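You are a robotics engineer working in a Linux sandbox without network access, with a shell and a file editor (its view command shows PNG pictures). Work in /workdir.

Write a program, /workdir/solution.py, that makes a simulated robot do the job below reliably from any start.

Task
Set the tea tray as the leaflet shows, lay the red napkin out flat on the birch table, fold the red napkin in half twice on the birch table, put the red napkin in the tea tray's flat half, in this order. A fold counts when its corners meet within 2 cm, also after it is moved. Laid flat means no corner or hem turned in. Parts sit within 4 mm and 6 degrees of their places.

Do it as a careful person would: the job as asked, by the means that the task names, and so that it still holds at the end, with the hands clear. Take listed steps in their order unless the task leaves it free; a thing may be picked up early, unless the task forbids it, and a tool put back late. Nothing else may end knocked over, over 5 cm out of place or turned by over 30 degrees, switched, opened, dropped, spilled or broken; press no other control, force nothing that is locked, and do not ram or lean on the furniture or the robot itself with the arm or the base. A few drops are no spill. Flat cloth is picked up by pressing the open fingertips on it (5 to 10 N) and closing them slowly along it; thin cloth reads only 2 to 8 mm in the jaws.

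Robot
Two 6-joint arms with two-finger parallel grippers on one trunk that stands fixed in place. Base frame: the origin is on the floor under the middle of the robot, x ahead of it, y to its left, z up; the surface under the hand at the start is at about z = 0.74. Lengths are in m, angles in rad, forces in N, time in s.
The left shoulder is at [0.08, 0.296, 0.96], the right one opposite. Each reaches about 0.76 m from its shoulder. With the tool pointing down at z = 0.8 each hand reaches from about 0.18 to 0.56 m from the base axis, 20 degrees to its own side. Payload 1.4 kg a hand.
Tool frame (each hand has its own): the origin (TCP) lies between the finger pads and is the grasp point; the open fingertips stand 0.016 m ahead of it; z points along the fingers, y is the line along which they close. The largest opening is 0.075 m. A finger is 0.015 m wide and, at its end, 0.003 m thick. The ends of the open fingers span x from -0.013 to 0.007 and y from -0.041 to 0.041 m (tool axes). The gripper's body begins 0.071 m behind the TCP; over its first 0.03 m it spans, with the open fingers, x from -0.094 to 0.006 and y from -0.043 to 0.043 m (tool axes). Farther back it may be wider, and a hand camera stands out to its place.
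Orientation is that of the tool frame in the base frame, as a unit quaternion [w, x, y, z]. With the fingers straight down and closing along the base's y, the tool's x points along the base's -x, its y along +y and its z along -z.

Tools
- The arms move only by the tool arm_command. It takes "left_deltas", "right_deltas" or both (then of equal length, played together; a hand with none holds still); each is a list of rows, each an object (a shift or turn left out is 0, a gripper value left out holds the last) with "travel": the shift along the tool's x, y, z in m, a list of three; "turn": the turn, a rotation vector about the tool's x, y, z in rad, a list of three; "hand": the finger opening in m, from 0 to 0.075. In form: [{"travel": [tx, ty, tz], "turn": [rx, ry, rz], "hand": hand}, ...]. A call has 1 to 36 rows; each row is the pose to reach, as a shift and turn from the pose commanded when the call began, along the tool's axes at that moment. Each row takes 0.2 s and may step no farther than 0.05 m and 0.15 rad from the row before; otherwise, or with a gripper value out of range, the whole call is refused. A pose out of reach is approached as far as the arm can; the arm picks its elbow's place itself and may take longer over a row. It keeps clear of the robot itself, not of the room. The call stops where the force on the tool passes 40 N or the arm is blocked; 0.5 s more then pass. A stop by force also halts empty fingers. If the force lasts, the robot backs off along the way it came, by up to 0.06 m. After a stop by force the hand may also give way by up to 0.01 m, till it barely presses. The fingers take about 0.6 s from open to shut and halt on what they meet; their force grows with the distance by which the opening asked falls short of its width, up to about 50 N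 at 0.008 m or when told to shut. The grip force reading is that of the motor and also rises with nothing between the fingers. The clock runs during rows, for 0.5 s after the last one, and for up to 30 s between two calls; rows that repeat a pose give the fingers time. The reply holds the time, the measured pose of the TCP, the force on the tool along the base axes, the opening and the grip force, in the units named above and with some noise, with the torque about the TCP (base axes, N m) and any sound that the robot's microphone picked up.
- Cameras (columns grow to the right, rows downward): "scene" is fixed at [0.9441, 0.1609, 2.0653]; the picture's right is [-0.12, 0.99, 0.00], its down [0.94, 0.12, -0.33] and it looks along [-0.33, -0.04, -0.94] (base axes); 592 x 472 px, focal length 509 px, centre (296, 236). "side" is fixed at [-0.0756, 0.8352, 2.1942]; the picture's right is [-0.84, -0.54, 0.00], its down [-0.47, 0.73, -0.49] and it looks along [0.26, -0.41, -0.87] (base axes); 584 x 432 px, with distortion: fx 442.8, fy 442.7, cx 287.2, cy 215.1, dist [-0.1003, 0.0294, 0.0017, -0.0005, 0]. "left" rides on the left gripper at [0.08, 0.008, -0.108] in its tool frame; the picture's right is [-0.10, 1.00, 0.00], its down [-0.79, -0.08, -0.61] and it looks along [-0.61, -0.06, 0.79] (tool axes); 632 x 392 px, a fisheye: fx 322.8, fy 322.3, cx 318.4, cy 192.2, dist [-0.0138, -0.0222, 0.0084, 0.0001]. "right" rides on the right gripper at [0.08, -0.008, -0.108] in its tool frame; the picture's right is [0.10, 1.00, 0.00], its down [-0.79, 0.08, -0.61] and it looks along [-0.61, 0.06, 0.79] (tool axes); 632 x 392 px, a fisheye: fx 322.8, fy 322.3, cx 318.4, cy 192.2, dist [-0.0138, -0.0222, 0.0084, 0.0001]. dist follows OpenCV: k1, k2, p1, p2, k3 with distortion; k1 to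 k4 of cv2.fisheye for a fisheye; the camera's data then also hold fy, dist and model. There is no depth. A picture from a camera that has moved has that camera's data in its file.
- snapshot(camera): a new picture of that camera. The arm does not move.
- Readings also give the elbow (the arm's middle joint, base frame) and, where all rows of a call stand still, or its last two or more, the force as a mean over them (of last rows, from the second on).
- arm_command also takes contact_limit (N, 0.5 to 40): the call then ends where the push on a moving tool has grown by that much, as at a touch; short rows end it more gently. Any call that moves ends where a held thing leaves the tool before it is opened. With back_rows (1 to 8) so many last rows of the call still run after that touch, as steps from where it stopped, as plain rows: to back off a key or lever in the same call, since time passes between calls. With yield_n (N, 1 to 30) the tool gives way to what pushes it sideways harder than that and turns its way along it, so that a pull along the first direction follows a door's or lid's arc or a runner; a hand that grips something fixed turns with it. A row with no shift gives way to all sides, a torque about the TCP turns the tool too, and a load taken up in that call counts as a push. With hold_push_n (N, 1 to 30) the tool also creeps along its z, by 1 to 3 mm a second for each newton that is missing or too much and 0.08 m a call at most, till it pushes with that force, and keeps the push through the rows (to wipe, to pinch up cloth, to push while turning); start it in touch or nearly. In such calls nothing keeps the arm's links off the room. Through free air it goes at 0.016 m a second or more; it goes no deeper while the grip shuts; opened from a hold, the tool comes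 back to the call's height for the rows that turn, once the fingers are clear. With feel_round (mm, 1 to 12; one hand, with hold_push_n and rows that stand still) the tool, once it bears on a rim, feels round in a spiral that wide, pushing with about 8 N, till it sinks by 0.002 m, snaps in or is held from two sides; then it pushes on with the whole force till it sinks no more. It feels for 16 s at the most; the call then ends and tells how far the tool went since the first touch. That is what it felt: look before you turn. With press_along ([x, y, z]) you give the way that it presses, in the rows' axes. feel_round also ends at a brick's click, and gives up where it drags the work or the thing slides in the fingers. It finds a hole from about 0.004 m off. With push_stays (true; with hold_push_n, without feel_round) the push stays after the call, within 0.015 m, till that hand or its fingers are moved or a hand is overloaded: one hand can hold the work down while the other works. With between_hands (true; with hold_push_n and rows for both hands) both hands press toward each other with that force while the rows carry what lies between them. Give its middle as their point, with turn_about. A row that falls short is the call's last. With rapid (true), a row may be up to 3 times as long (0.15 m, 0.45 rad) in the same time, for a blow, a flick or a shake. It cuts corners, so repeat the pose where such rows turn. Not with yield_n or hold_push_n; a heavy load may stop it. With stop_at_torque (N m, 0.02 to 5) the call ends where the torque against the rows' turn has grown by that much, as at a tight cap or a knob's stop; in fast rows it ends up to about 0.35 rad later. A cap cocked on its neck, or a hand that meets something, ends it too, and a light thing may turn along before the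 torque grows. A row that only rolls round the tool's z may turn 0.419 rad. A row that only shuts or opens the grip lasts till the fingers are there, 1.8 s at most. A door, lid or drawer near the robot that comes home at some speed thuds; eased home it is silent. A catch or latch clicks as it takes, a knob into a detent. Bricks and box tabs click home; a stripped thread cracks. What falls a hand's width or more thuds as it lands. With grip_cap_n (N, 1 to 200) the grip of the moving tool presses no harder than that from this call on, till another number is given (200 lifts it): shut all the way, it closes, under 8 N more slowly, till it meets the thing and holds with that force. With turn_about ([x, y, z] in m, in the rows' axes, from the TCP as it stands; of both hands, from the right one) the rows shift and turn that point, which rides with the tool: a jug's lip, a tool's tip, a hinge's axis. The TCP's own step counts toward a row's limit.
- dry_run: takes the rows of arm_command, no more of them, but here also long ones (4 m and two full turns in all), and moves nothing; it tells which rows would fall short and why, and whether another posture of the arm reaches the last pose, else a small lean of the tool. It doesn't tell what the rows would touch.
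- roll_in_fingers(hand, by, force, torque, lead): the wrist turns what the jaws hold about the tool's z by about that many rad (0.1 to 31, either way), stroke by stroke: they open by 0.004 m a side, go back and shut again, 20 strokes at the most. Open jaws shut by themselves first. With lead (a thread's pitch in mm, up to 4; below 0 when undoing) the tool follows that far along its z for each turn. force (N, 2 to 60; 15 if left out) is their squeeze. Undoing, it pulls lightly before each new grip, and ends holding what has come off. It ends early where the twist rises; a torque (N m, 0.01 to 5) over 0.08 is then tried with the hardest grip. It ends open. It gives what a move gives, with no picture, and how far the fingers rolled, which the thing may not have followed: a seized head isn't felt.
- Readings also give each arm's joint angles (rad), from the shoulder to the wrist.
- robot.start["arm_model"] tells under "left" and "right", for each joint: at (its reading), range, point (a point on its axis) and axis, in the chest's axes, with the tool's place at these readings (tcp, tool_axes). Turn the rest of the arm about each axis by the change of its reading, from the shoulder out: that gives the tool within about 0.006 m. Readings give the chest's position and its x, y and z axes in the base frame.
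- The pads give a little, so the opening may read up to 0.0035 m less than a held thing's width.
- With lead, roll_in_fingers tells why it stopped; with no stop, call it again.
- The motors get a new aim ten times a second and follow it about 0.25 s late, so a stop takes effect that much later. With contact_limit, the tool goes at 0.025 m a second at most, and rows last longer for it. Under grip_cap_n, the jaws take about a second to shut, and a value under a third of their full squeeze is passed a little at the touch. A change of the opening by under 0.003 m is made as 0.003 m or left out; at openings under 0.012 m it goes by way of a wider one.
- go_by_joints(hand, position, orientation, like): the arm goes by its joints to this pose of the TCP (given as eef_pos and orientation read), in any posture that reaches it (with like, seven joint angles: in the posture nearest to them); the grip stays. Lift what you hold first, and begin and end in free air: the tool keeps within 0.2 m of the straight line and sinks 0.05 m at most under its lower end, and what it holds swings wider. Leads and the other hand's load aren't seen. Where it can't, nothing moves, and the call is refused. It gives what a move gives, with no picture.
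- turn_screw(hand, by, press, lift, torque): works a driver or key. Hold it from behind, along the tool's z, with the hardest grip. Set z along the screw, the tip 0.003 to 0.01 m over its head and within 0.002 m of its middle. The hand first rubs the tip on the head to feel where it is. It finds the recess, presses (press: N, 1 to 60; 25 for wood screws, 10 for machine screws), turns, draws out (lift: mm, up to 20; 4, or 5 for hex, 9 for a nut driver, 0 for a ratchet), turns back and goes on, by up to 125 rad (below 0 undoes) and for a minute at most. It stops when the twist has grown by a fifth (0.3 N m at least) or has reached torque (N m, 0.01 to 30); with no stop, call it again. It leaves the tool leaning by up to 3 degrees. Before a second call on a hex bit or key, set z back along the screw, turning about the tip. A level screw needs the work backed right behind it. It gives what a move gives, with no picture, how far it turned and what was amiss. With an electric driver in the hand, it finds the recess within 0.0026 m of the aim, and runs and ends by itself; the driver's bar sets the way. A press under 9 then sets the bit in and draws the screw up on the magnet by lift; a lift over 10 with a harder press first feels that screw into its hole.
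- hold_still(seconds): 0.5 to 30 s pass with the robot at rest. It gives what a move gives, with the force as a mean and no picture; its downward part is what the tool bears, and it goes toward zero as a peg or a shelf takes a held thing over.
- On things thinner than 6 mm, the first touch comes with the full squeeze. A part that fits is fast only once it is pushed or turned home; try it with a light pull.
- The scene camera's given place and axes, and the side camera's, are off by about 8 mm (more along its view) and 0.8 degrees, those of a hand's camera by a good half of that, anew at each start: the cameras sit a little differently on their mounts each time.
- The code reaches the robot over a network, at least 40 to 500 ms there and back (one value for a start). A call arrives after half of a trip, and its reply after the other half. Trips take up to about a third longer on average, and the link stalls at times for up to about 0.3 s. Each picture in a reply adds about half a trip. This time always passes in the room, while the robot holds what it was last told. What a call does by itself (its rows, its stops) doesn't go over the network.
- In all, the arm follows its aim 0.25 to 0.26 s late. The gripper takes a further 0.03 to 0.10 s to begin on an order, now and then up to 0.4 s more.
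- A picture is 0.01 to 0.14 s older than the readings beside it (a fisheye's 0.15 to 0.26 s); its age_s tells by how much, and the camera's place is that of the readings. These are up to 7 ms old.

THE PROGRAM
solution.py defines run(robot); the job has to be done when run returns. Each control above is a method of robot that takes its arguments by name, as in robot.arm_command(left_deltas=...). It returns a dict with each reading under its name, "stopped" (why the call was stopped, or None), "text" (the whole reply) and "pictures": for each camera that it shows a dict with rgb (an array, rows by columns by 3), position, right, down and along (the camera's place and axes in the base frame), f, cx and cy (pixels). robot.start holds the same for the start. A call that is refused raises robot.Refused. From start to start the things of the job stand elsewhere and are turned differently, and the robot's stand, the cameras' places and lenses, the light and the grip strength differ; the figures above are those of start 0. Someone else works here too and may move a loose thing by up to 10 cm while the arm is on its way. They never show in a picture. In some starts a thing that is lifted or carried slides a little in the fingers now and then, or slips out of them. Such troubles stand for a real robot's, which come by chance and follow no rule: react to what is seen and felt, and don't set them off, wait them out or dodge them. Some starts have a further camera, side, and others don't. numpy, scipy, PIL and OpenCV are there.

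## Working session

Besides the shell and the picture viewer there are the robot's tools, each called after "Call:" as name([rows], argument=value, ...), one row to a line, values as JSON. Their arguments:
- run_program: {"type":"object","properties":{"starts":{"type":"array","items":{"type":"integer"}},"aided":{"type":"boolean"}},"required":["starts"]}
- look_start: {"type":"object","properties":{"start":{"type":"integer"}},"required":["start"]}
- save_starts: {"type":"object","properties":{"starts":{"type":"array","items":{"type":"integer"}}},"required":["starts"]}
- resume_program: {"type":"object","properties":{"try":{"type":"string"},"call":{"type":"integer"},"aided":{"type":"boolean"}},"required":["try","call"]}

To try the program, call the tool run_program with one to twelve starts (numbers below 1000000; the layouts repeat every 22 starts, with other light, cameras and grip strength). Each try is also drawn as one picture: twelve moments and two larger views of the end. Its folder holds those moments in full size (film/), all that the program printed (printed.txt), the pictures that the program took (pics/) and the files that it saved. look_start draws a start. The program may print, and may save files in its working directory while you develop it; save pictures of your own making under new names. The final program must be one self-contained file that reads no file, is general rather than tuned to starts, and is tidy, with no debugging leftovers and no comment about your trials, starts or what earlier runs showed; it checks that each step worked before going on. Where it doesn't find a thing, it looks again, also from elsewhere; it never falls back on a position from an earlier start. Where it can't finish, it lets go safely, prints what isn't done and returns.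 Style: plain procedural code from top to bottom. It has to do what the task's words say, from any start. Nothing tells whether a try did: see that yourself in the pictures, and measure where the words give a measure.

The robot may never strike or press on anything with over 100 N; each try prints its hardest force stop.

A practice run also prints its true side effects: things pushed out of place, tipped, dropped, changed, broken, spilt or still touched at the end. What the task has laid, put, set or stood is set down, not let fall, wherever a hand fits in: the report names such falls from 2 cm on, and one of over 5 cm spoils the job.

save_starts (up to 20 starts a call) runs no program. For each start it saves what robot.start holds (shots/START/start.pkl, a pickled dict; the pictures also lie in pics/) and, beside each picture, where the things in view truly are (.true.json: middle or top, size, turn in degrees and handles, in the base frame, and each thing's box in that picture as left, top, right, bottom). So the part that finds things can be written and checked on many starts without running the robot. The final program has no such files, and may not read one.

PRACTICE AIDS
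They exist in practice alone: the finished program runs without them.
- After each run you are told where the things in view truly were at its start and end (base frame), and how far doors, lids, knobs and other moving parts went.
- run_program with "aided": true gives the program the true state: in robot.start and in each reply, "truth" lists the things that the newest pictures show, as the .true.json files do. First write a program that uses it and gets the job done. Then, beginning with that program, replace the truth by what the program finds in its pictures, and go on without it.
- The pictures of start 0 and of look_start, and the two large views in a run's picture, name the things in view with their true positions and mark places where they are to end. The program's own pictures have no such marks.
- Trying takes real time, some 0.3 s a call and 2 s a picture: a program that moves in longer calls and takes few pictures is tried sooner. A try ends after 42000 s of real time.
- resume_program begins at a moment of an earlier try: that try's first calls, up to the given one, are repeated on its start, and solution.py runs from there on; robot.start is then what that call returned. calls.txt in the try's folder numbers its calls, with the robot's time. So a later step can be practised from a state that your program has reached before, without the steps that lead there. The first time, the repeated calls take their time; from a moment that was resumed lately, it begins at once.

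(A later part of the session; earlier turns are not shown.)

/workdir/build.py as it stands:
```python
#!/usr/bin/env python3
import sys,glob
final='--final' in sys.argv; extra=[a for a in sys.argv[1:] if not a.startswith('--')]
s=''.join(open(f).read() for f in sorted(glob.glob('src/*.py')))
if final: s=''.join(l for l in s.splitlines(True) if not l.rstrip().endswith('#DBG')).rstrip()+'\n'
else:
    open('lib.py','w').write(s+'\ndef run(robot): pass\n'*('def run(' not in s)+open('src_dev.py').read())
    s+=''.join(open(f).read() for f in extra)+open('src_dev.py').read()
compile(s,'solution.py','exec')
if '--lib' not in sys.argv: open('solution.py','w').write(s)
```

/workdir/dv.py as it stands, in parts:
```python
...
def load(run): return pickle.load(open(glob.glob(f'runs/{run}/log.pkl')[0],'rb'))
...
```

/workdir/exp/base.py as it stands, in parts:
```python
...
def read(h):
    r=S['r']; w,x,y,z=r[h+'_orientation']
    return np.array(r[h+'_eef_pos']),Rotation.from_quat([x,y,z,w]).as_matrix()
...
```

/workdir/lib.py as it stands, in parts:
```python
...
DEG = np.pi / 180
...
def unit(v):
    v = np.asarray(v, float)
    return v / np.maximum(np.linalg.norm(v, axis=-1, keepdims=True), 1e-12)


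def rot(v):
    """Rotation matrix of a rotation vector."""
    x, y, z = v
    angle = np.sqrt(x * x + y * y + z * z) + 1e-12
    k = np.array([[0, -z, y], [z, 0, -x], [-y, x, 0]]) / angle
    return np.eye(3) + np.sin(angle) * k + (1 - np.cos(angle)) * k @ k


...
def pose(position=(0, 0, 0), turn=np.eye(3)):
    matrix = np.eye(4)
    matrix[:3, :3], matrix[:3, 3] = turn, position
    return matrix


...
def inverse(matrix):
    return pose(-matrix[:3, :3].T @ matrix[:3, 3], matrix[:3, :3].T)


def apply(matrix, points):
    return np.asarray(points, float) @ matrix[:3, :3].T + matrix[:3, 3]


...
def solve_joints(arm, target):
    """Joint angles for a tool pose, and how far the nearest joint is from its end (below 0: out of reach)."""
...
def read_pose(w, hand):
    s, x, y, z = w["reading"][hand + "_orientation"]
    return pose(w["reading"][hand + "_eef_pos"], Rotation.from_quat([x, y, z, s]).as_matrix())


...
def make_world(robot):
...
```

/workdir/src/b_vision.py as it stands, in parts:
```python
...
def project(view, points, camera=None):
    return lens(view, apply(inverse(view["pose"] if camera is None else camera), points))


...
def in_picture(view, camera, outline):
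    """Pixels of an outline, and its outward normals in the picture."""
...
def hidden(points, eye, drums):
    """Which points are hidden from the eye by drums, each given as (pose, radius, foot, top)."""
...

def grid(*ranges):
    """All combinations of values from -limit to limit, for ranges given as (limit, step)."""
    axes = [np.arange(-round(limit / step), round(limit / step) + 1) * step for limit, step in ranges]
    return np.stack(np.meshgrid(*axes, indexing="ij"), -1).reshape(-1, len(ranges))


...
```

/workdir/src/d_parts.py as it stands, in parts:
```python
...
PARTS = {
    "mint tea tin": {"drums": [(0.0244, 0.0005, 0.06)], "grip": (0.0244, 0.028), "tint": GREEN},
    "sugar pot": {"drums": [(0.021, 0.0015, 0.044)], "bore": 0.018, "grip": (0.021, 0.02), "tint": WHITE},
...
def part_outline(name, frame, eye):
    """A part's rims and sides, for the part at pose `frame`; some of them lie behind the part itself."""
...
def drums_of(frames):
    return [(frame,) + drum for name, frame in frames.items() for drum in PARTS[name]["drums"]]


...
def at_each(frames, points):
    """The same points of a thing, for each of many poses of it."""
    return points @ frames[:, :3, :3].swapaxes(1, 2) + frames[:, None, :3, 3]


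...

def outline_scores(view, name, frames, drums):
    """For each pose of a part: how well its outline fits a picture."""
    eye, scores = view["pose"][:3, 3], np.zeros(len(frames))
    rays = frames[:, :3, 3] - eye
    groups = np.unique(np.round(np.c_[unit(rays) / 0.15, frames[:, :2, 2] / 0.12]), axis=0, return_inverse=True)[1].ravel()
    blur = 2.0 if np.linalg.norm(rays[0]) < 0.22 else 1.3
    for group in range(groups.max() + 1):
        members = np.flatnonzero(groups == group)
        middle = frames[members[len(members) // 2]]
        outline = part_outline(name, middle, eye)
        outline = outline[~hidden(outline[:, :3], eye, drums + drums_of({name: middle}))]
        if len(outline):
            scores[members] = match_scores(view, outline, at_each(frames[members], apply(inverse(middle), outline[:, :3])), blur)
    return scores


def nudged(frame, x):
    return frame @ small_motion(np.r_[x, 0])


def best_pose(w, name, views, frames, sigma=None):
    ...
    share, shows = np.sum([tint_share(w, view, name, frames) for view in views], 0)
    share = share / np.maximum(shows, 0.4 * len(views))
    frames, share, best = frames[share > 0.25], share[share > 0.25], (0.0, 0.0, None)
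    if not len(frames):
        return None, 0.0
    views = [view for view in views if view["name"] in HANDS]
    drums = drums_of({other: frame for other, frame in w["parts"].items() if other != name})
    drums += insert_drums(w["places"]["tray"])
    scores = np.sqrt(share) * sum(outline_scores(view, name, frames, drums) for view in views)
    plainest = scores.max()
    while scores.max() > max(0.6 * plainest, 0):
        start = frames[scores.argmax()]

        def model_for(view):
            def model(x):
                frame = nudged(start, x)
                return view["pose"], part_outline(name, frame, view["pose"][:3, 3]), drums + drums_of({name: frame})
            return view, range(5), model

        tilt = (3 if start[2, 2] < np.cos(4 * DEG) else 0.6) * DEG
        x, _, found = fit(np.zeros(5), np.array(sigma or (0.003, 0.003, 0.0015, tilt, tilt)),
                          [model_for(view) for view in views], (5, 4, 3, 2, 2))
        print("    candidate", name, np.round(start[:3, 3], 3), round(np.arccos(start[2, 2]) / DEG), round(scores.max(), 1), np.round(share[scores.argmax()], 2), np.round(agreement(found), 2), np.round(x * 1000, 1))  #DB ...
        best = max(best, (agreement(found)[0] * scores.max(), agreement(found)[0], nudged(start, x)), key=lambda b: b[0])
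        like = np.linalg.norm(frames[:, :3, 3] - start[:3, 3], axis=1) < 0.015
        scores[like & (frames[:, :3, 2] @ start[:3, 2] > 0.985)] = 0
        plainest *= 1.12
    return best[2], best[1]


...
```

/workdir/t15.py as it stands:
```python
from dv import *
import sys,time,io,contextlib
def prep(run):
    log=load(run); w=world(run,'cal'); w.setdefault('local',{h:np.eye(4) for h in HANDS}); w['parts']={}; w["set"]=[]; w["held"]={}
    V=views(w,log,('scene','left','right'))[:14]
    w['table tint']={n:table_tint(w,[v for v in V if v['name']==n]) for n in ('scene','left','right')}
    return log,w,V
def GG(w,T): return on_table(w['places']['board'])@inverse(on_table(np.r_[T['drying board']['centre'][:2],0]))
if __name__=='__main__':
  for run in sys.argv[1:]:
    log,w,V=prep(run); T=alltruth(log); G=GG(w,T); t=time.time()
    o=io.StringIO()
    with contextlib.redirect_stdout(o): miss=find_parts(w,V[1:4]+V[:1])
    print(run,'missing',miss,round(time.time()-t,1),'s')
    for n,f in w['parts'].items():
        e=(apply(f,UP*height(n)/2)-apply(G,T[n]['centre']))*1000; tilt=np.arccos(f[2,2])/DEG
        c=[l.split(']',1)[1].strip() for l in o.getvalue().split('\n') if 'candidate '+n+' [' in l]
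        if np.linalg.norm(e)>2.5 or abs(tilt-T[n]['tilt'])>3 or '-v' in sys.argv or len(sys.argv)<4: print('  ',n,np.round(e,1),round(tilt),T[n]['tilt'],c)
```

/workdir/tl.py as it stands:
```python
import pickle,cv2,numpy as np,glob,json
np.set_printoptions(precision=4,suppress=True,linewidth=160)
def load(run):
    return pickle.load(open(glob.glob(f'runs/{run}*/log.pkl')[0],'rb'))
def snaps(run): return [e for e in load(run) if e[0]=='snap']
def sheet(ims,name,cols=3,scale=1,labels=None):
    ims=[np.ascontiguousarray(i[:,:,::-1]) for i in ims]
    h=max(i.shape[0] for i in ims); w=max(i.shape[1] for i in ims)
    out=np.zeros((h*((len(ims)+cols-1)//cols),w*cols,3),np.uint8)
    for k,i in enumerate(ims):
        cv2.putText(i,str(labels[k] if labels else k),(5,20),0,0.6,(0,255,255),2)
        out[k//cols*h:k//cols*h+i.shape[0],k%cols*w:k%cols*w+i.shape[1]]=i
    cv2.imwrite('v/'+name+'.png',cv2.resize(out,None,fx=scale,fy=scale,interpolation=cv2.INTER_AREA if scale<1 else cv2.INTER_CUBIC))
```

View /workdir/v/b.png

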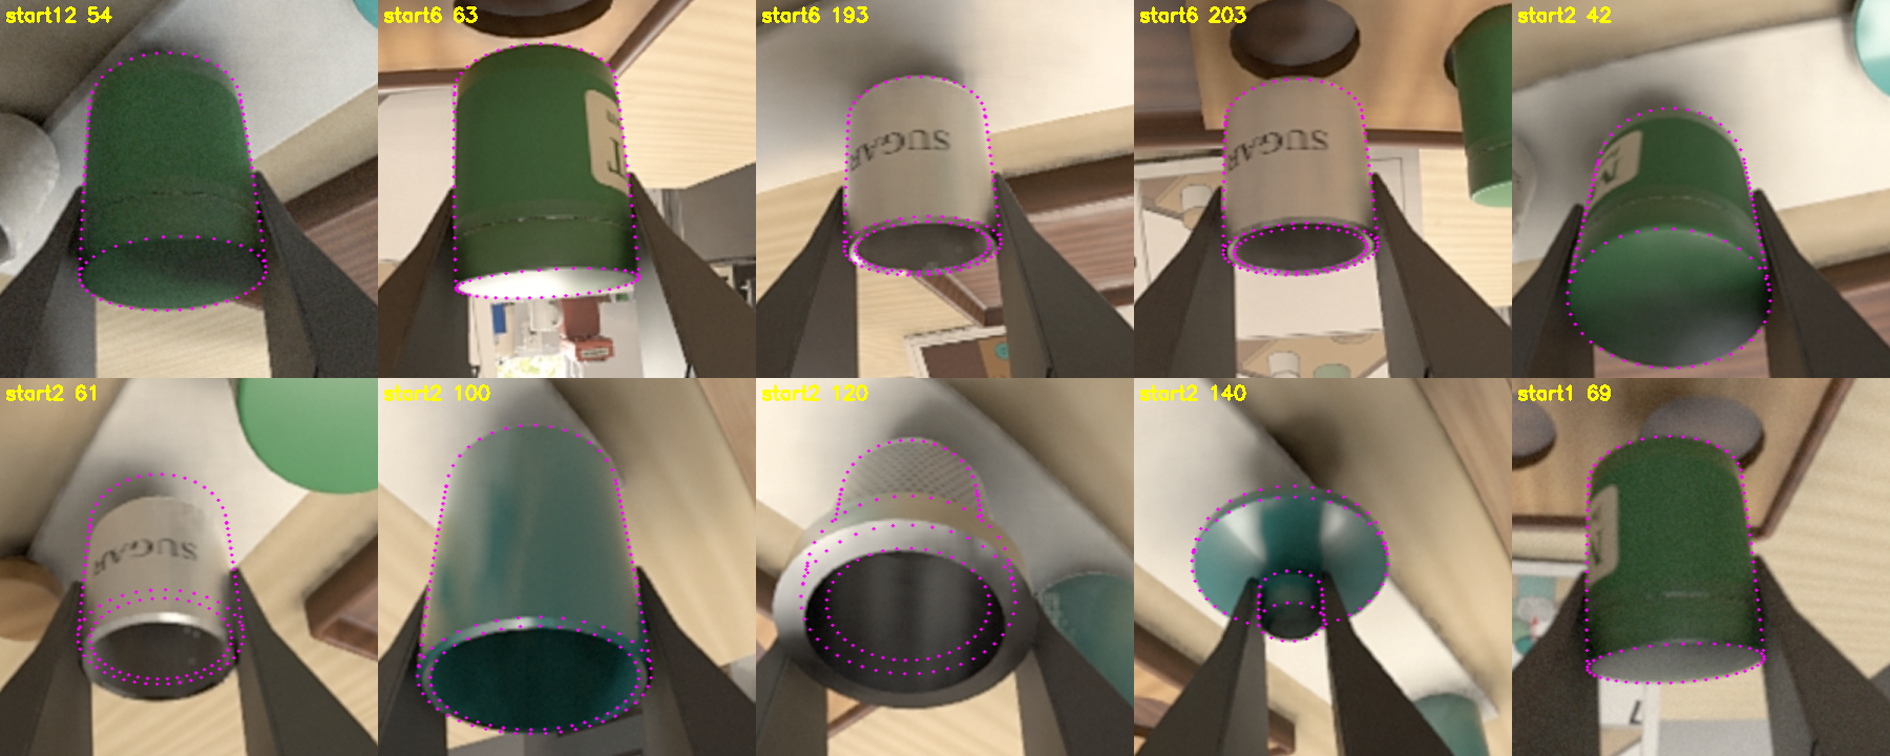

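```bash
cd /workdir && python3 - <<'EOF'
s=open('src/b_vision.py').read()
s=s.replace('''def grid(*ranges):''','''def edge_maps(view, reach):
    """For twelve directions: how near each pixel is to an edge that faces that way (1: on it, 0: out of reach)."""
    if "edges" not in view:
        image = cv2.GaussianBlur(16 * np.sqrt(view["rgb"] + 4), (0, 0), 1.3)
        slopes = np.array([cv2.Sobel(image, -1, 1, 0), cv2.Sobel(image, -1, 0, 1)])
        dx, dy = np.take_along_axis(slopes, np.hypot(*slopes).argmax(-1)[None, :, :, None], -1)[..., 0]
        edges, facing = cv2.Canny(np.int16(dx), np.int16(dy), 9, 18, L2gradient=True) > 0, np.arctan2(dy, dx)
        view["edges"] = np.array([cv2.distanceTransform(np.uint8(~edges | (np.abs(np.sin(facing - angle)) > 0.28)), cv2.DIST_L2, 3)
                                  for angle in np.arange(12) * np.pi / 12])
    return np.maximum(1 - view["edges"] / reach, 0) * view["free"]


def grid(*ranges):''')
open('src/b_vision.py','w').write(s)
s=open('src/d_parts.py').read()
a=s.index('def outline_scores'); b=s.index('def nudged')
s=s[:a]+'''def outline_scores(view, name, frames, drums):
    """For each pose of a part: how well its outline fits a picture."""
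    eye, scores = view["pose"][:3, 3], np.zeros(len(frames))
    rays = frames[:, :3, 3] - eye
    groups = np.unique(np.round(np.c_[unit(rays) / 0.15, frames[:, :2, 2] / 0.1]), axis=0, return_inverse=True)[1].ravel()
    maps = edge_maps(view, 3.5)
    for group in range(groups.max() + 1):
        members = np.flatnonzero(groups == group)
        middle = frames[members[len(members) // 2]]
        outline = part_outline(name, middle, eye)
        outline = outline[~hidden(outline[:, :3], eye, drums + drums_of({name: middle}))]
        normals = in_picture(view, view["pose"], outline)[1]
        ways = np.round(np.arctan2(normals[:, 1], normals[:, 0]) * 12 / np.pi).astype(int) % 12
        pixels = np.round(project(view, at_each(frames[members], apply(inverse(middle), outline[:, :3])))).astype(int)
        pixels = np.clip(pixels, 0, np.array(maps.shape[:0:-1]) - 1)
        scores[members] = maps[ways, pixels[..., 1], pixels[..., 0]].sum(1)
    return scores


'''+s[b:]
s=s.replace('''    scores = np.sqrt(share) * sum(outline_scores''','''    scores = np.sqrt(np.minimum(share, 0.5)) * sum(outline_scores''')
s=s.replace('''        like = np.linalg.norm(frames[:, :3, 3] - start[:3, 3], axis=1) < 0.015
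        scores[like & (frames[:, :3, 2] @ start[:3, 2] > 0.985)] = 0
        plainest *= 1.12''','''        like = np.linalg.norm(frames[:, :3, 3] - start[:3, 3], axis=1) < 0.006
        scores[like & (frames[:, :3, 2] @ start[:3, 2] > np.cos(5 * DEG))] = 0
        plainest *= 1.08''')
s=s.replace("(5, 4, 3, 2, 2))\n        print(\"    candidate","(4, 3, 2, 2))\n        print(\"    candidate")
open('src/d_parts.py','w').write(s)
EOF
./build.py --lib;python3 t19.py 011_start12 011_start6 011_start1 009_start2 | cut -c5-190 | sed 's/mint tea //' | awk 'NR%2==0 || NR>28'
```

```text
start12 60 tin 25 tilt 0.4 1 ['1 43.1 0.6 [ 0.62 62.', '6 36.6 0.65 [ 0.65 64.', '12 35.9 0.75 [ 0.44 43.', '4 33.4 0.61 [ 0.58 58.'] [15.4 -0.4 43.5] [-25.4   0. ] 0.62 0.3
start12 76 tin 25 tilt 7.7 7 ['8 40.2 0.61 [ 0.61 61.', '2 33.6 0.68 [ 0.51 50.', '3 33.0 0.62 [ 0.42 42.', '1 32.1 0.59 [ 0.44 43.'] [15.  -0.5 44. ] [-25.7   0. ] 0.61 0.3
start6 57 tin 40 tilt 0.7 0 ['0 43.4 0.55 [ 0.67 67.', '14 37.4 0.7 [ 0.39 39.', '6 36.3 0.7 [ 0.63 63.', '9 35.6 0.81 [ 0.43 43.', '20 35.5 0.71 [ 0.39 38.'] [24.6 -0.2 35.5] [
start6 73 tin 40 tilt 9.7 10 ['11 40.5 0.47 [ 0.71 71.', '17 35.6 0.62 [ 0.58 58.', '3 34.2 0.49 [ 0.43 43.', '11 33.8 0.48 [ 0.63 63.'] [25.   0.6 34.7] [-36.4   0.1] 0.71 0.3
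start6 90 tin 40 tilt 10.2 11 ['11 45.8 0.45 [ 0.7 70.', '17 38.5 0.61 [ 0.64 64.', '20 36.9 0.69 [ 0.43 36.', '5 34.7 0.46 [ 0.45 45.'] [24.4  0.3 35.1] [-36.4  -0.1] 0.7 0.3
start6 133 tin 40 tilt 1.0 2 ['1 45.5 0.59 [ 0.71 71.', '7 38.2 0.74 [ 0.53 53.', '19 36.5 0.74 [ 0.39 39.'] [23.2  0.1 40.4] [-35.7   0.1] 0.71 0.3
start6 151 tin 40 tilt 3.6 3 ['4 46.4 0.6 [ 0.69 69.', '2 40.3 0.72 [ 0.64 64.', '11 35.4 0.74 [ 0.46 46.'] [24.2  0.2 39.4] [-36.5   0.1] 0.69 0.3
start6 193 sugar pot 30 tilt 0.1 0 ['1 51.6 0.75 [ 0.73 95.', '5 41.2 0.74 [ 0.56 73.', '2 39.8 0.76 [ 0.52 67.'] [15.7 -0.4 34. ] [-28.7  -0.1] 0.73 0.3
start1 60 tin 35 tilt 0.5 1 ['0 41.9 0.61 [ 0.56 56.', '6 36.0 0.74 [ 0.46 46.', '13 35.3 0.74 [ 0.34 34.', '6 33.8 0.59 [ 0.38 38.'] [20.  -0.  40.1] [-33.2  -0.1] 0.56 0.3
start1 77 tin 35 tilt 9.2 8 ['9 45.3 0.53 [ 0.73 73.', '3 37.0 0.66 [ 0.65 65.', '15 36.0 0.55 [ 0.44 44.', '15 35.7 0.54 [ 0.41 41.'] [20.6 -0.3 40.3] [-33.   -0.2] 0.73 0.3
start1 94 tin 35 tilt 10.6 10 ['10 42.7 0.51 [ 0.65 65.', '13 35.5 0.55 [ 0.43 43.', '4 34.4 0.63 [ 0.51 51.', '16 32.7 0.52 [ 0.48 48.'] [20.3 -0.3 40.3] [-33.2  -0.1] 0.65 0.3
start1 111 tin 35 tilt 13.3 12 ['13 41.8 0.48 [ 0.52 52.', '12 36.8 0.62 [ 0.43 43.', '1 35.9 0.59 [ 0.38 38.', '6 35.2 0.62 [ 0.41 41.', '6 34.9 0.56 [ 0.31 31.'] [20.2 -0.2 40
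start1 127 tin 35 tilt 13.4 13 ['13 42.9 0.52 [ 0.57 57.', '6 37.5 0.65 [ 0.35 35.', '6 36.1 0.63 [ 0.47 47.', '1 35.9 0.64 [ 0.35 35.'] [20.4 -0.4 39.8] [-32.9  -0.1] 0.57 0.2
start1 177 tin 35 tilt 9.6 9 ['10 43.4 0.53 [ 0.65 65.', '13 34.3 0.56 [ 0.42 42.', '16 33.9 0.52 [ 0.43 43.', '11 33.1 0.61 [ 0.35 35.'] [21.4 -0.4 39.2] [-33.8  -0.2] 0.65 0.2
start1 186 tin 35 tilt 10.1 9 ['10 43.3 0.52 [ 0.66 66.', '7 36.0 0.58 [ 0.35 35.', '13 34.6 0.56 [ 0.42 42.', '16 34.3 0.49 [ 0.39 39.'] [21.4 -0.4 39.1] [-33.9  -0.1] 0.66 0.3
start1 193 tin 35 tilt 10.6 10 ['11 42.0 0.53 [ 0.66 66.', '17 35.3 0.52 [ 0.42 42.', '9 33.6 0.6 [ 0.41 41.', '3 32.7 0.67 [ 0.38 38.'] [21.2 -0.7 39.1] [-33.8  -0.2] 0.66 0.3
start2 42 tin 0 tilt 7.0 0 ['7 45.2 0.85 [ 0.65 63.', '1 42.4 0.85 [ 0.61 60.', '13 42.3 0.88 [ 0.56 54.', '10 41.9 0.9 [ 0.41 40.', '7 37.8 0.86 [ 0.48 47.'] [-8.4  0.  42.2] [
start2 61 sugar pot 15 tilt 1.1 0 ['1 46.0 0.87 [ 0.59 77.', '2 40.1 0.85 [ 0.32 42.', '4 36.7 0.84 [ 0.42 55.', '5 36.5 0.88 [ 0.43 56.'] [ 0.8 -0.8 35.7] [-13.7  -0. ] 0.59 0.3
start2 100 tea cup 15 tilt 1.9 0 ['2 48.5 0.86 [ 0.47 68.', '2 46.4 0.83 [ 0.6 87.', '0 44.9 0.81 [ 0.42 61.', '5 41.0 0.88 [ 0.37 54.'] [13.5  1.3 48.8] [-14.6   0.3] 0.6 0.3
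start2 120 tea infuser 10 tilt 6.4 5 ['7 33.1 1.0 [ 0.27 36.', '15 30.5 1.0 [ 0.21 26.', '6 29.6 1.0 [ 0.22 31.', '10 28.6 1.0 [ 0.22 29.', '9 27.6 0.87 [ 0.25 32.']  0.3
start2 140 cup lid 15 tilt 1.7 1 ['3 24.7 0.78 [ 0.29 18.', '10 23.4 0.73 [ 0.35 22.', '3 21.1 0.83 [ 0.69 43.', '16 20.7 0.74 [ 0.27 17.'] [ 3.   1.3 33.6] [-14.5   0.1] 0.69 0.3
```

```bash
cd /workdir && python3 - <<'EOF'
from dv import *
log=load('011_start6')
for i,e in enumerate(log):
    if e[2].get('stopped'): print(i,e[2]['stopped'][:400], e[2]['left_ft_force']); 
print()
for i in range(222,262):
    e=log[i]
    if 'left_eef_pos' in e[2]: print(i,e[0][:4],e[2]['left_eef_pos'],e[2]['left_ft_force'],len(e[1].get('left_deltas',[])),e[1].get('contact_limit'),bool(e[2]['stopped']))
    else: print(i,[(t['centre'],t['tilt']) for t in e[2]['truth'] if t['name']=='sugar pot'])
EOF
grep -E "!!|==|down|seated|gripped" runs/011_start7/dbg.txt | cut -c1-200 | head -30
```

```text
91 stopped in row 11 (left hand): the force on the tool changed by as much as was asked; the commanded pose now lies on the row's line, as far along as the tool got [-15.4, -4.7, -0.1]
233 stopped in row 5 (left hand): the force on the tool changed by as much as was asked; the commanded pose now lies on the row's line, as far along as the tool got [13.1, 1.8, 1.5]
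268 stopped in row 4 (left hand): the force on the tool changed by as much as was asked; the commanded pose now lies on the row's line, as far along as the tool got [5.9, 0.6, -1.6]

222 hold [0.6591, 0.3959, 0.8003] [13.9, 2.5, -2.4] 0 None False
223 [([0.661, 0.392, 0.779], 2)]
224 arm_ [0.6631, 0.3973, 0.8116] [-8.1, -2.6, 0.3] 3 None False
225 hold [0.661, 0.3969, 0.8103] [3.7, -0.2, 1.0] 0 None False
226 hold [0.6609, 0.3969, 0.8101] [2.6, -0.1, 1.6] 0 None False
227 arm_ [0.6588, 0.3956, 0.8062] [-8.9, -0.3, 1.4] 1 None False
228 hold [0.6576, 0.395, 0.8059] [-5.0, -1.2, 1.4] 0 None False
229 hold [0.6575, 0.395, 0.8058] [-4.6, -1.5, 1.7] 0 None False
230 arm_ [0.6573, 0.395, 0.8037] [-14.2, -2.9, 0.5] 1 None False
231 hold [0.6573, 0.395, 0.8037] [-13.0, -1.6, 0.8] 0 None False
232 [([0.659, 0.392, 0.784], 1)]
233 arm_ [0.6574, 0.3943, 0.7962] [13.1, 1.8, 1.5] 6 10 True
234 arm_ [0.6558, 0.3939, 0.8019] [-0.5, 0.2, -2.4] 3 None False
235 arm_ [0.6605, 0.3947, 0.8147] [-13.9, -1.8, 0.1] 1 None False
236 hold [0.6583, 0.3946, 0.8137] [-14.5, -1.9, 0.3] 0 None False
237 hold [0.6584, 0.3946, 0.8136] [-13.9, -2.4, 0.3] 0 None False
238 [([0.66, 0.391, 0.795], 2)]
239 arm_ [0.6548, 0.3942, 0.7971] [10.5, 2.2, -1.4] 3 None False
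240 hold [0.6557, 0.3939, 0.7972] [7.4, 1.1, -0.8] 0 None False
241 hold [0.6557, 0.3939, 0.7972] [6.2, 1.4, -1.1] 0 None False
242 arm_ [0.6575, 0.3935, 0.7975] [14.2, 2.5, -2.5] 1 None False
243 hold [0.6582, 0.3936, 0.7978] [14.9, 2.1, -2.8] 0 None False
244 hold [0.6582, 0.3936, 0.7979] [14.2, 2.0, -1.9] 0 None False
245 arm_ [0.6619, 0.3944, 0.8026] [9.9, 1.4, -0.8] 1 None False
246 hold [0.6617, 0.3944, 0.8024] [11.0, 1.7, -1.1] 0 None False
247 [([0.663, 0.391, 0.782], 1)]
248 arm_ [0.6576, 0.3931, 0.8004] [15.3, 2.7, -2.4] 1 None False
249 hold [0.6596, 0.3934, 0.8012] [15.6, 2.5, -2.6] 0 None False
250 hold [0.6596, 0.3934, 0.8013] [13.5, 1.6, -2.4] 0 None False
251 arm_ [0.662, 0.3942, 0.8044] [0.9, 0.8, -3.1] 1 None False
252 hold [0.6628, 0.3943, 0.8057] [-5.2, -1.4, -2.9] 0 None False
253 hold [0.6629, 0.3943, 0.8059] [-3.8, -1.0, -2.3] 0 None False
254 arm_ [0.661, 0.3945, 0.8056] [-9.8, -1.4, -0.6] 1 None False
255 hold [0.6598, 0.3942, 0.8051] [-10.5, -2.5, -1.2] 0 None False
256 hold [0.6599, 0.3942, 0.8052] [-9.9, -1.4, -0.9] 0 None False
257 [([0.662, 0.391, 0.786], 0)]
258 arm_ [0.6562, 0.3934, 0.801] [12.1, 1.8, -1.2] 1 None False
259 hold [0.6562, 0.3934, 0.8011] [10.5, 1.8, -1.2] 0 None False
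260 arm_ [0.6544, 0.3934, 0.7991] [5.8, 0.7, -3.3] 1 None False
261 hold [0.6548, 0.3934, 0.7994] [4.7, 0.3, -3.1] 0 None False
== mint tea tin 70.6
  gripped 0.0478 ([0.41, 0.175, 0.775], 15)
  down 2.3 None [6.4, 2.9, 4.7]
    seated? [ 6.9  5.2 -0.1] 16.9
== mint tea tin 204.4
  gripped 0.0472 ([0.734, 0.406, 0.78], 13)
  !! 138 251.6 ['left hand out of reach, approached as far as the arm can: row 4 (row 4: the arm is stretched; short by 0.006 m and 0.07 rad)']
  !! 141 257.3 ['left hand out of reach, approached as far as the arm can: row 9 (row 9: the arm is stretched; short by 0.005 m and 0.0 rad)']
  !! 142 258.6 ['left hand out of reach, approached as far as the arm can: row 2 (row 2: the arm is stretched; short by 0.006 m and 0.017 rad)']
  !! 146 264.2 ['left hand out of reach, approached as far as the arm can: row 2 (row 2: the arm is stretched; short by 0.007 m and 0.0 rad)']
  !! 148 266.9 ['left hand out of reach, approached as far as the arm can: row 2 (row 2: the arm is stretched; short by 0.005 m and 0.0 rad)']
  !! 151 270.8 ['left hand out of reach, approached as far as the arm can: row 2 (row 2: the arm is stretched; short by 0.006 m and 0.017 rad)']
  !! 153 273.6 ['left hand out of reach, approached as far as the arm can: row 2 (row 2: the arm is stretched; short by 0.009 m and 0.017 rad)']
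  !! 155 276.3 ['left hand out of reach, approached as far as the arm can: row 2 (row 2: the arm is stretched; short by 0.009 m and 0.017 rad)']
  down 27.2 stopped in row 3 (left hand): the force on the tool changed by as much as was asked; the commanded pose now lies on the row's line, as far along as the tool got [7.2, 4.9, 6.3]
  !! 188 322.4 ['left hand out of reach, approached as far as the arm can: row 1 (row 1: the arm is stretched; short by 0.003 m and 0.0 rad)']
  !! 190 325.2 ['left hand out of reach, approached as far as the arm can: row 2 (row 2: the arm is stretched; short by 0.008 m and 0.017 rad)']
  !! 192 328.0 ['left hand out of reach, approached as far as the arm can: row 2 (row 2: the arm is stretched; short by 0.008 m and 0.017 rad)']
  !! 198 338.0 ['stopped in row 5 (left hand): the force on the tool passed its limit at 46 N (the readings are from after the stop); the commanded pose is now the measured one']
  down 25.2 stopped in row 4 (left hand): the force on the tool changed by as much as was asked; the commanded pose now lies on the row's line, as far along as the tool got [5.3, 4.7, 7.0]
  down 16.8 stopped in row 2 (left hand): the force on the tool changed by as much as was asked; the commanded pose now lies on the row's line, as far along as the tool got [10.5, 4.3, 3.1]
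  !! 257 419.2 ['stopped in row 4 (left hand): the force on the tool passed its limit at 42 N (the readings are from after the stop); the commanded pose is now the measured one']
  down 17.9 None [-4.7, -2.9, 11.6]
== mint tea tin 452.1
  !! 280 454.7 ['left hand out of reach, approached as far as the arm can: row 2 (row 2: the arm is stretched; short by 0.03 m and 0.0 rad)']
== mint tea tin 466.7
```

```bash
cd /workdir && cat > t20.py <<'EOF'
from dv import *
import sys
def track(run,hand='left'):
    log=load(run)
    class R: start=log[0][2]
    w=make_world(R); arm=w['arms'][hand]; C=read_pose(w,hand); out=[]
    for i,(m,kw,r) in enumerate(log[1:],1):
        if m=='snapshot': continue
        w['reading']=r
        if hand+'_deltas' in kw:
            d=kw[hand+'_deltas'][-1]; C=C@pose(d['travel'],rot(d['turn']))
        if r.get('stopped') or 'out of reach' in r['text']: break
        out.append((i,m,solve_joints(arm,C)[0],solve_joints(arm,read_pose(w,hand))[0],C[:3,3]-read_pose(w,hand)[:3,3],r[hand+'_ft_force']))
    return out
if __name__=='__main__':
  o=track(sys.argv[1]); pc=pq=None
  for k,(i,m,qc,q,e,f) in enumerate(o):
    if i>=int(sys.argv[2]) and i<=int(sys.argv[3]): print(i,m[:3],'dcmd',np.round((qc-pc)*1000).astype(int),'dq',np.round((q-pq)*1000).astype(int),'lag',np.round((qc-q)*1000).astype(int),np.round(e*1000,1),f)
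    pc,pq=qc,q
EOF
python3 t20.py 011_start6 48 90
```

```text
48 arm dcmd [-10   4  26 -30 -16  -2] dq [-11   6  17 -15 -10  -7] lag [  2   5   4 -17  -4  -4] [ 1.7 -1.1 -1.8] [-0.4, -1.0, 3.7]
49 hol dcmd [0 0 0 0 0 0] dq [ 1 -1  4 -7  0  1] lag [  1   6   0 -10  -4  -5] [ 1.5 -0.9 -1.7] [-0.3, -1.1, 2.6]
50 arm dcmd [  2   1   1  -3 -10   0] dq [ 3  2  3 -5 -6 -1] lag [ 0  6 -3 -8 -9 -4] [ 2.  -1.1 -1.1] [-2.8, 0.4, 2.8]
51 hol dcmd [0 0 0 0 0 0] dq [ 1  0  1 -4  0  1] lag [-1  5 -4 -5 -9 -4] [ 1.7 -0.9 -0.8] [-1.7, 0.0, 2.0]
52 hol dcmd [0 0 0 0 0 0] dq [-1  1 -2  3 -2  0] lag [ 0  4 -1 -8 -7 -4] [ 1.7 -0.9 -0.8] [-2.1, 0.3, 2.2]
53 arm dcmd [0 0 0 0 0 0] dq [-2  3 -1 -6 -7  0] lag [ 2  1  0 -2  0 -3] [ 0.4 -0.6 -0.3] [1.4, -0.2, 0.9]
54 arm dcmd [   6 -181  366 -467   11    2] dq [   7 -176  367 -443    4    1] lag [  1  -4   0 -27   7  -2] [6.6 0.9 4.9] [5.4, 0.7, -3.4]
55 hol dcmd [0 0 0 0 0 0] dq [-1 -1 -1 -9 -1 -1] lag [  2  -3   0 -18   7  -1] [4.2 0.6 3.3] [5.4, -0.2, -3.1]
56 hol dcmd [0 0 0 0 0 0] dq [0 0 0 0 0 0] lag [  2  -3   0 -18   8  -1] [4.3 0.6 3.3] [6.3, 0.4, -3.3]
58 arm dcmd [ -267   568 -1025   285     2    -6] dq [ -262   562 -1021   260     5   -16] lag [-3  3 -4  7  4  8] [-1.1  2.1 -1.2] [-11.1, -2.8, 0.7]
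59 arm dcmd [0 0 0 0 0 0] dq [-1  1 -4  6 -2  0] lag [-3  2  0  2  6  8] [-1.   2.1 -1.1] [-10.9, -3.3, 1.4]
60 hol dcmd [0 0 0 0 0 0] dq [0 0 0 0 0 0] lag [-3  2  0  2  6  8] [-1.   2.1 -1.1] [-9.4, -3.0, 1.8]
61 arm dcmd [-5  0  3  2  7 11] dq [-7  0  2  1  5 11] lag [-1  1  1  2  9  8] [-1.3  1.7 -1.4] [-10.7, -2.9, 0.2]
62 hol dcmd [0 0 0 0 0 0] dq [ 1  1 -4  5  4  3] lag [-2  0  4 -3  5  5] [-1.2  1.5 -1.3] [-10.9, -3.3, 1.3]
64 arm dcmd [ -3  17  46 -61   0  -1] dq [ -3  11  47 -37   2  -1] lag [ -2   6   3 -27   3   4] [ 2.6  2.6 -0.6] [-1.3, -0.6, 3.2]
65 hol dcmd [0 0 0 0 0 0] dq [-1  1  3 -6 -1  0] lag [ -2   5   1 -21   4   5] [2.6 2.3 0.2] [-5.0, -2.5, 2.4]
66 hol dcmd [0 0 0 0 0 0] dq [0 0 0 0 0 0] lag [ -2   5   1 -21   4   5] [2.6 2.3 0.3] [-4.3, -0.9, 2.4]
67 arm dcmd [  1   3   0 -22  -3  -4] dq [  0   5   0 -16   0  -1] lag [ -1   3   1 -27   1   2] [4.  2.  2.1] [-9.8, -3.1, 2.0]
68 hol dcmd [0 0 0 0 0 0] dq [ 0  0  1 -6 -1  0] lag [ -1   3   0 -22   2   1] [3.3 1.8 1.8] [-9.5, -2.7, 1.8]
69 hol dcmd [0 0 0 0 0 0] dq [ 0  0 -1  0  0  0] lag [ -1   2   1 -22   2   1] [3.2 1.7 1.8] [-8.3, -3.2, 2.5]
70 arm dcmd [ 1 -2  1 -1 -2 -3] dq [ 0  0  0 -1  0  0] lag [  0   0   2 -22   0  -2] [3.3 1.2 2.6] [-6.6, -2.4, 0.8]
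71 hol dcmd [0 0 0 0 0 0] dq [ 0  0 -1  1  0  0] lag [ -1   0   3 -23   0  -2] [3.1 1.3 2.3] [0.7, 0.4, -0.1]
72 hol dcmd [0 0 0 0 0 0] dq [0 0 0 0 0 0] lag [ -1   0   3 -23   0  -2] [3.1 1.3 2.4] [-0.7, 0.2, 0.4]
74 arm dcmd [  2 -26  51 -28   0   0] dq [  1 -16  45 -29   0  -1] lag [  0 -10   9 -22  -1  -1] [2.6 0.8 5.9] [10.2, 2.8, -3.8]
75 hol dcmd [0 0 0 0 0 0] dq [0 0 0 0 0 0] lag [  0 -10   9 -22  -1  -1] [2.6 0.9 5.9] [9.3, 2.8, -3.3]
76 arm dcmd [  0 -13   8   1  -3  -3] dq [ -2 -15  19  -6  -4   0] lag [  2  -7  -2 -15   0  -4] [4.6 0.3 7.5] [9.0, 2.3, -4.1]
77 hol dcmd [0 0 0 0 0 0] dq [ 0 -1  2 -4  0  1] lag [  2  -7  -4 -11   0  -4] [4.3 0.4 7.2] [11.5, 3.2, -2.7]
78 hol dcmd [0 0 0 0 0 0] dq [0 0 0 0 0 0] lag [  2  -7  -4 -11   0  -4] [4.3 0.4 7.2] [8.9, 2.8, -4.2]
79 arm dcmd [  2   3 -13  10   1  -3] dq [  4   0 -10   3   0  -1] lag [ 0 -4 -7 -4  1 -7] [3.2 1.2 5.7] [-1.2, -0.4, -3.9]
80 hol dcmd [0 0 0 0 0 0] dq [ 0  0 -1  1  0  0] lag [ 0 -4 -6 -5  1 -7] [3.1 1.2 5.5] [-1.9, -0.2, -3.9]
82 arm dcmd [  3  19 -43  24   0   0] dq [  4   7 -42  11   1  -2] lag [ 0  9 -7  8  0 -5] [-0.6  0.1 -3.7] [-9.5, -3.1, 2.2]
83 hol dcmd [0 0 0 0 0 0] dq [-1  0 -2  7 -1  2] lag [ 0  9 -5  1  1 -7] [ 0.1  0.1 -3.5] [-9.7, -2.7, 1.0]
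84 hol dcmd [0 0 0 0 0 0] dq [ 0  0 -1  0  0  0] lag [ 0  9 -5  1  1 -7] [ 0.   0.1 -3.5] [-8.7, -2.3, 0.2]
85 arm dcmd [-1 16 -1 12  0 -2] dq [ 1 15  3  2  1 -1] lag [-2  9 -9 11  0 -8] [-1.1  1.3 -3.9] [-5.8, -1.2, 2.5]
86 hol dcmd [0 0 0 0 0 0] dq [ 0  2 -1  2  0  0] lag [-2  8 -7  8  0 -8] [-0.8  1.3 -3.1] [-7.2, -1.3, 1.1]
87 hol dcmd [0 0 0 0 0 0] dq [ 0  1 -3  3  0  0] lag [-2  7 -5  5  0 -8] [-0.8  1.3 -3. ] [-6.9, -1.2, 1.5]
88 arm dcmd [-2 -2  0  4 -1 -1] dq [-3 -1  1  0 -2  0] lag [-1  6 -7 10  1 -9] [-1.   0.8 -2.6] [-6.5, -2.0, 1.6]
89 hol dcmd [0 0 0 0 0 0] dq [0 0 0 0 0 0] lag [-1  6 -7 10  1 -9] [-1.   0.8 -2.5] [-6.1, -1.7, 0.4]
```

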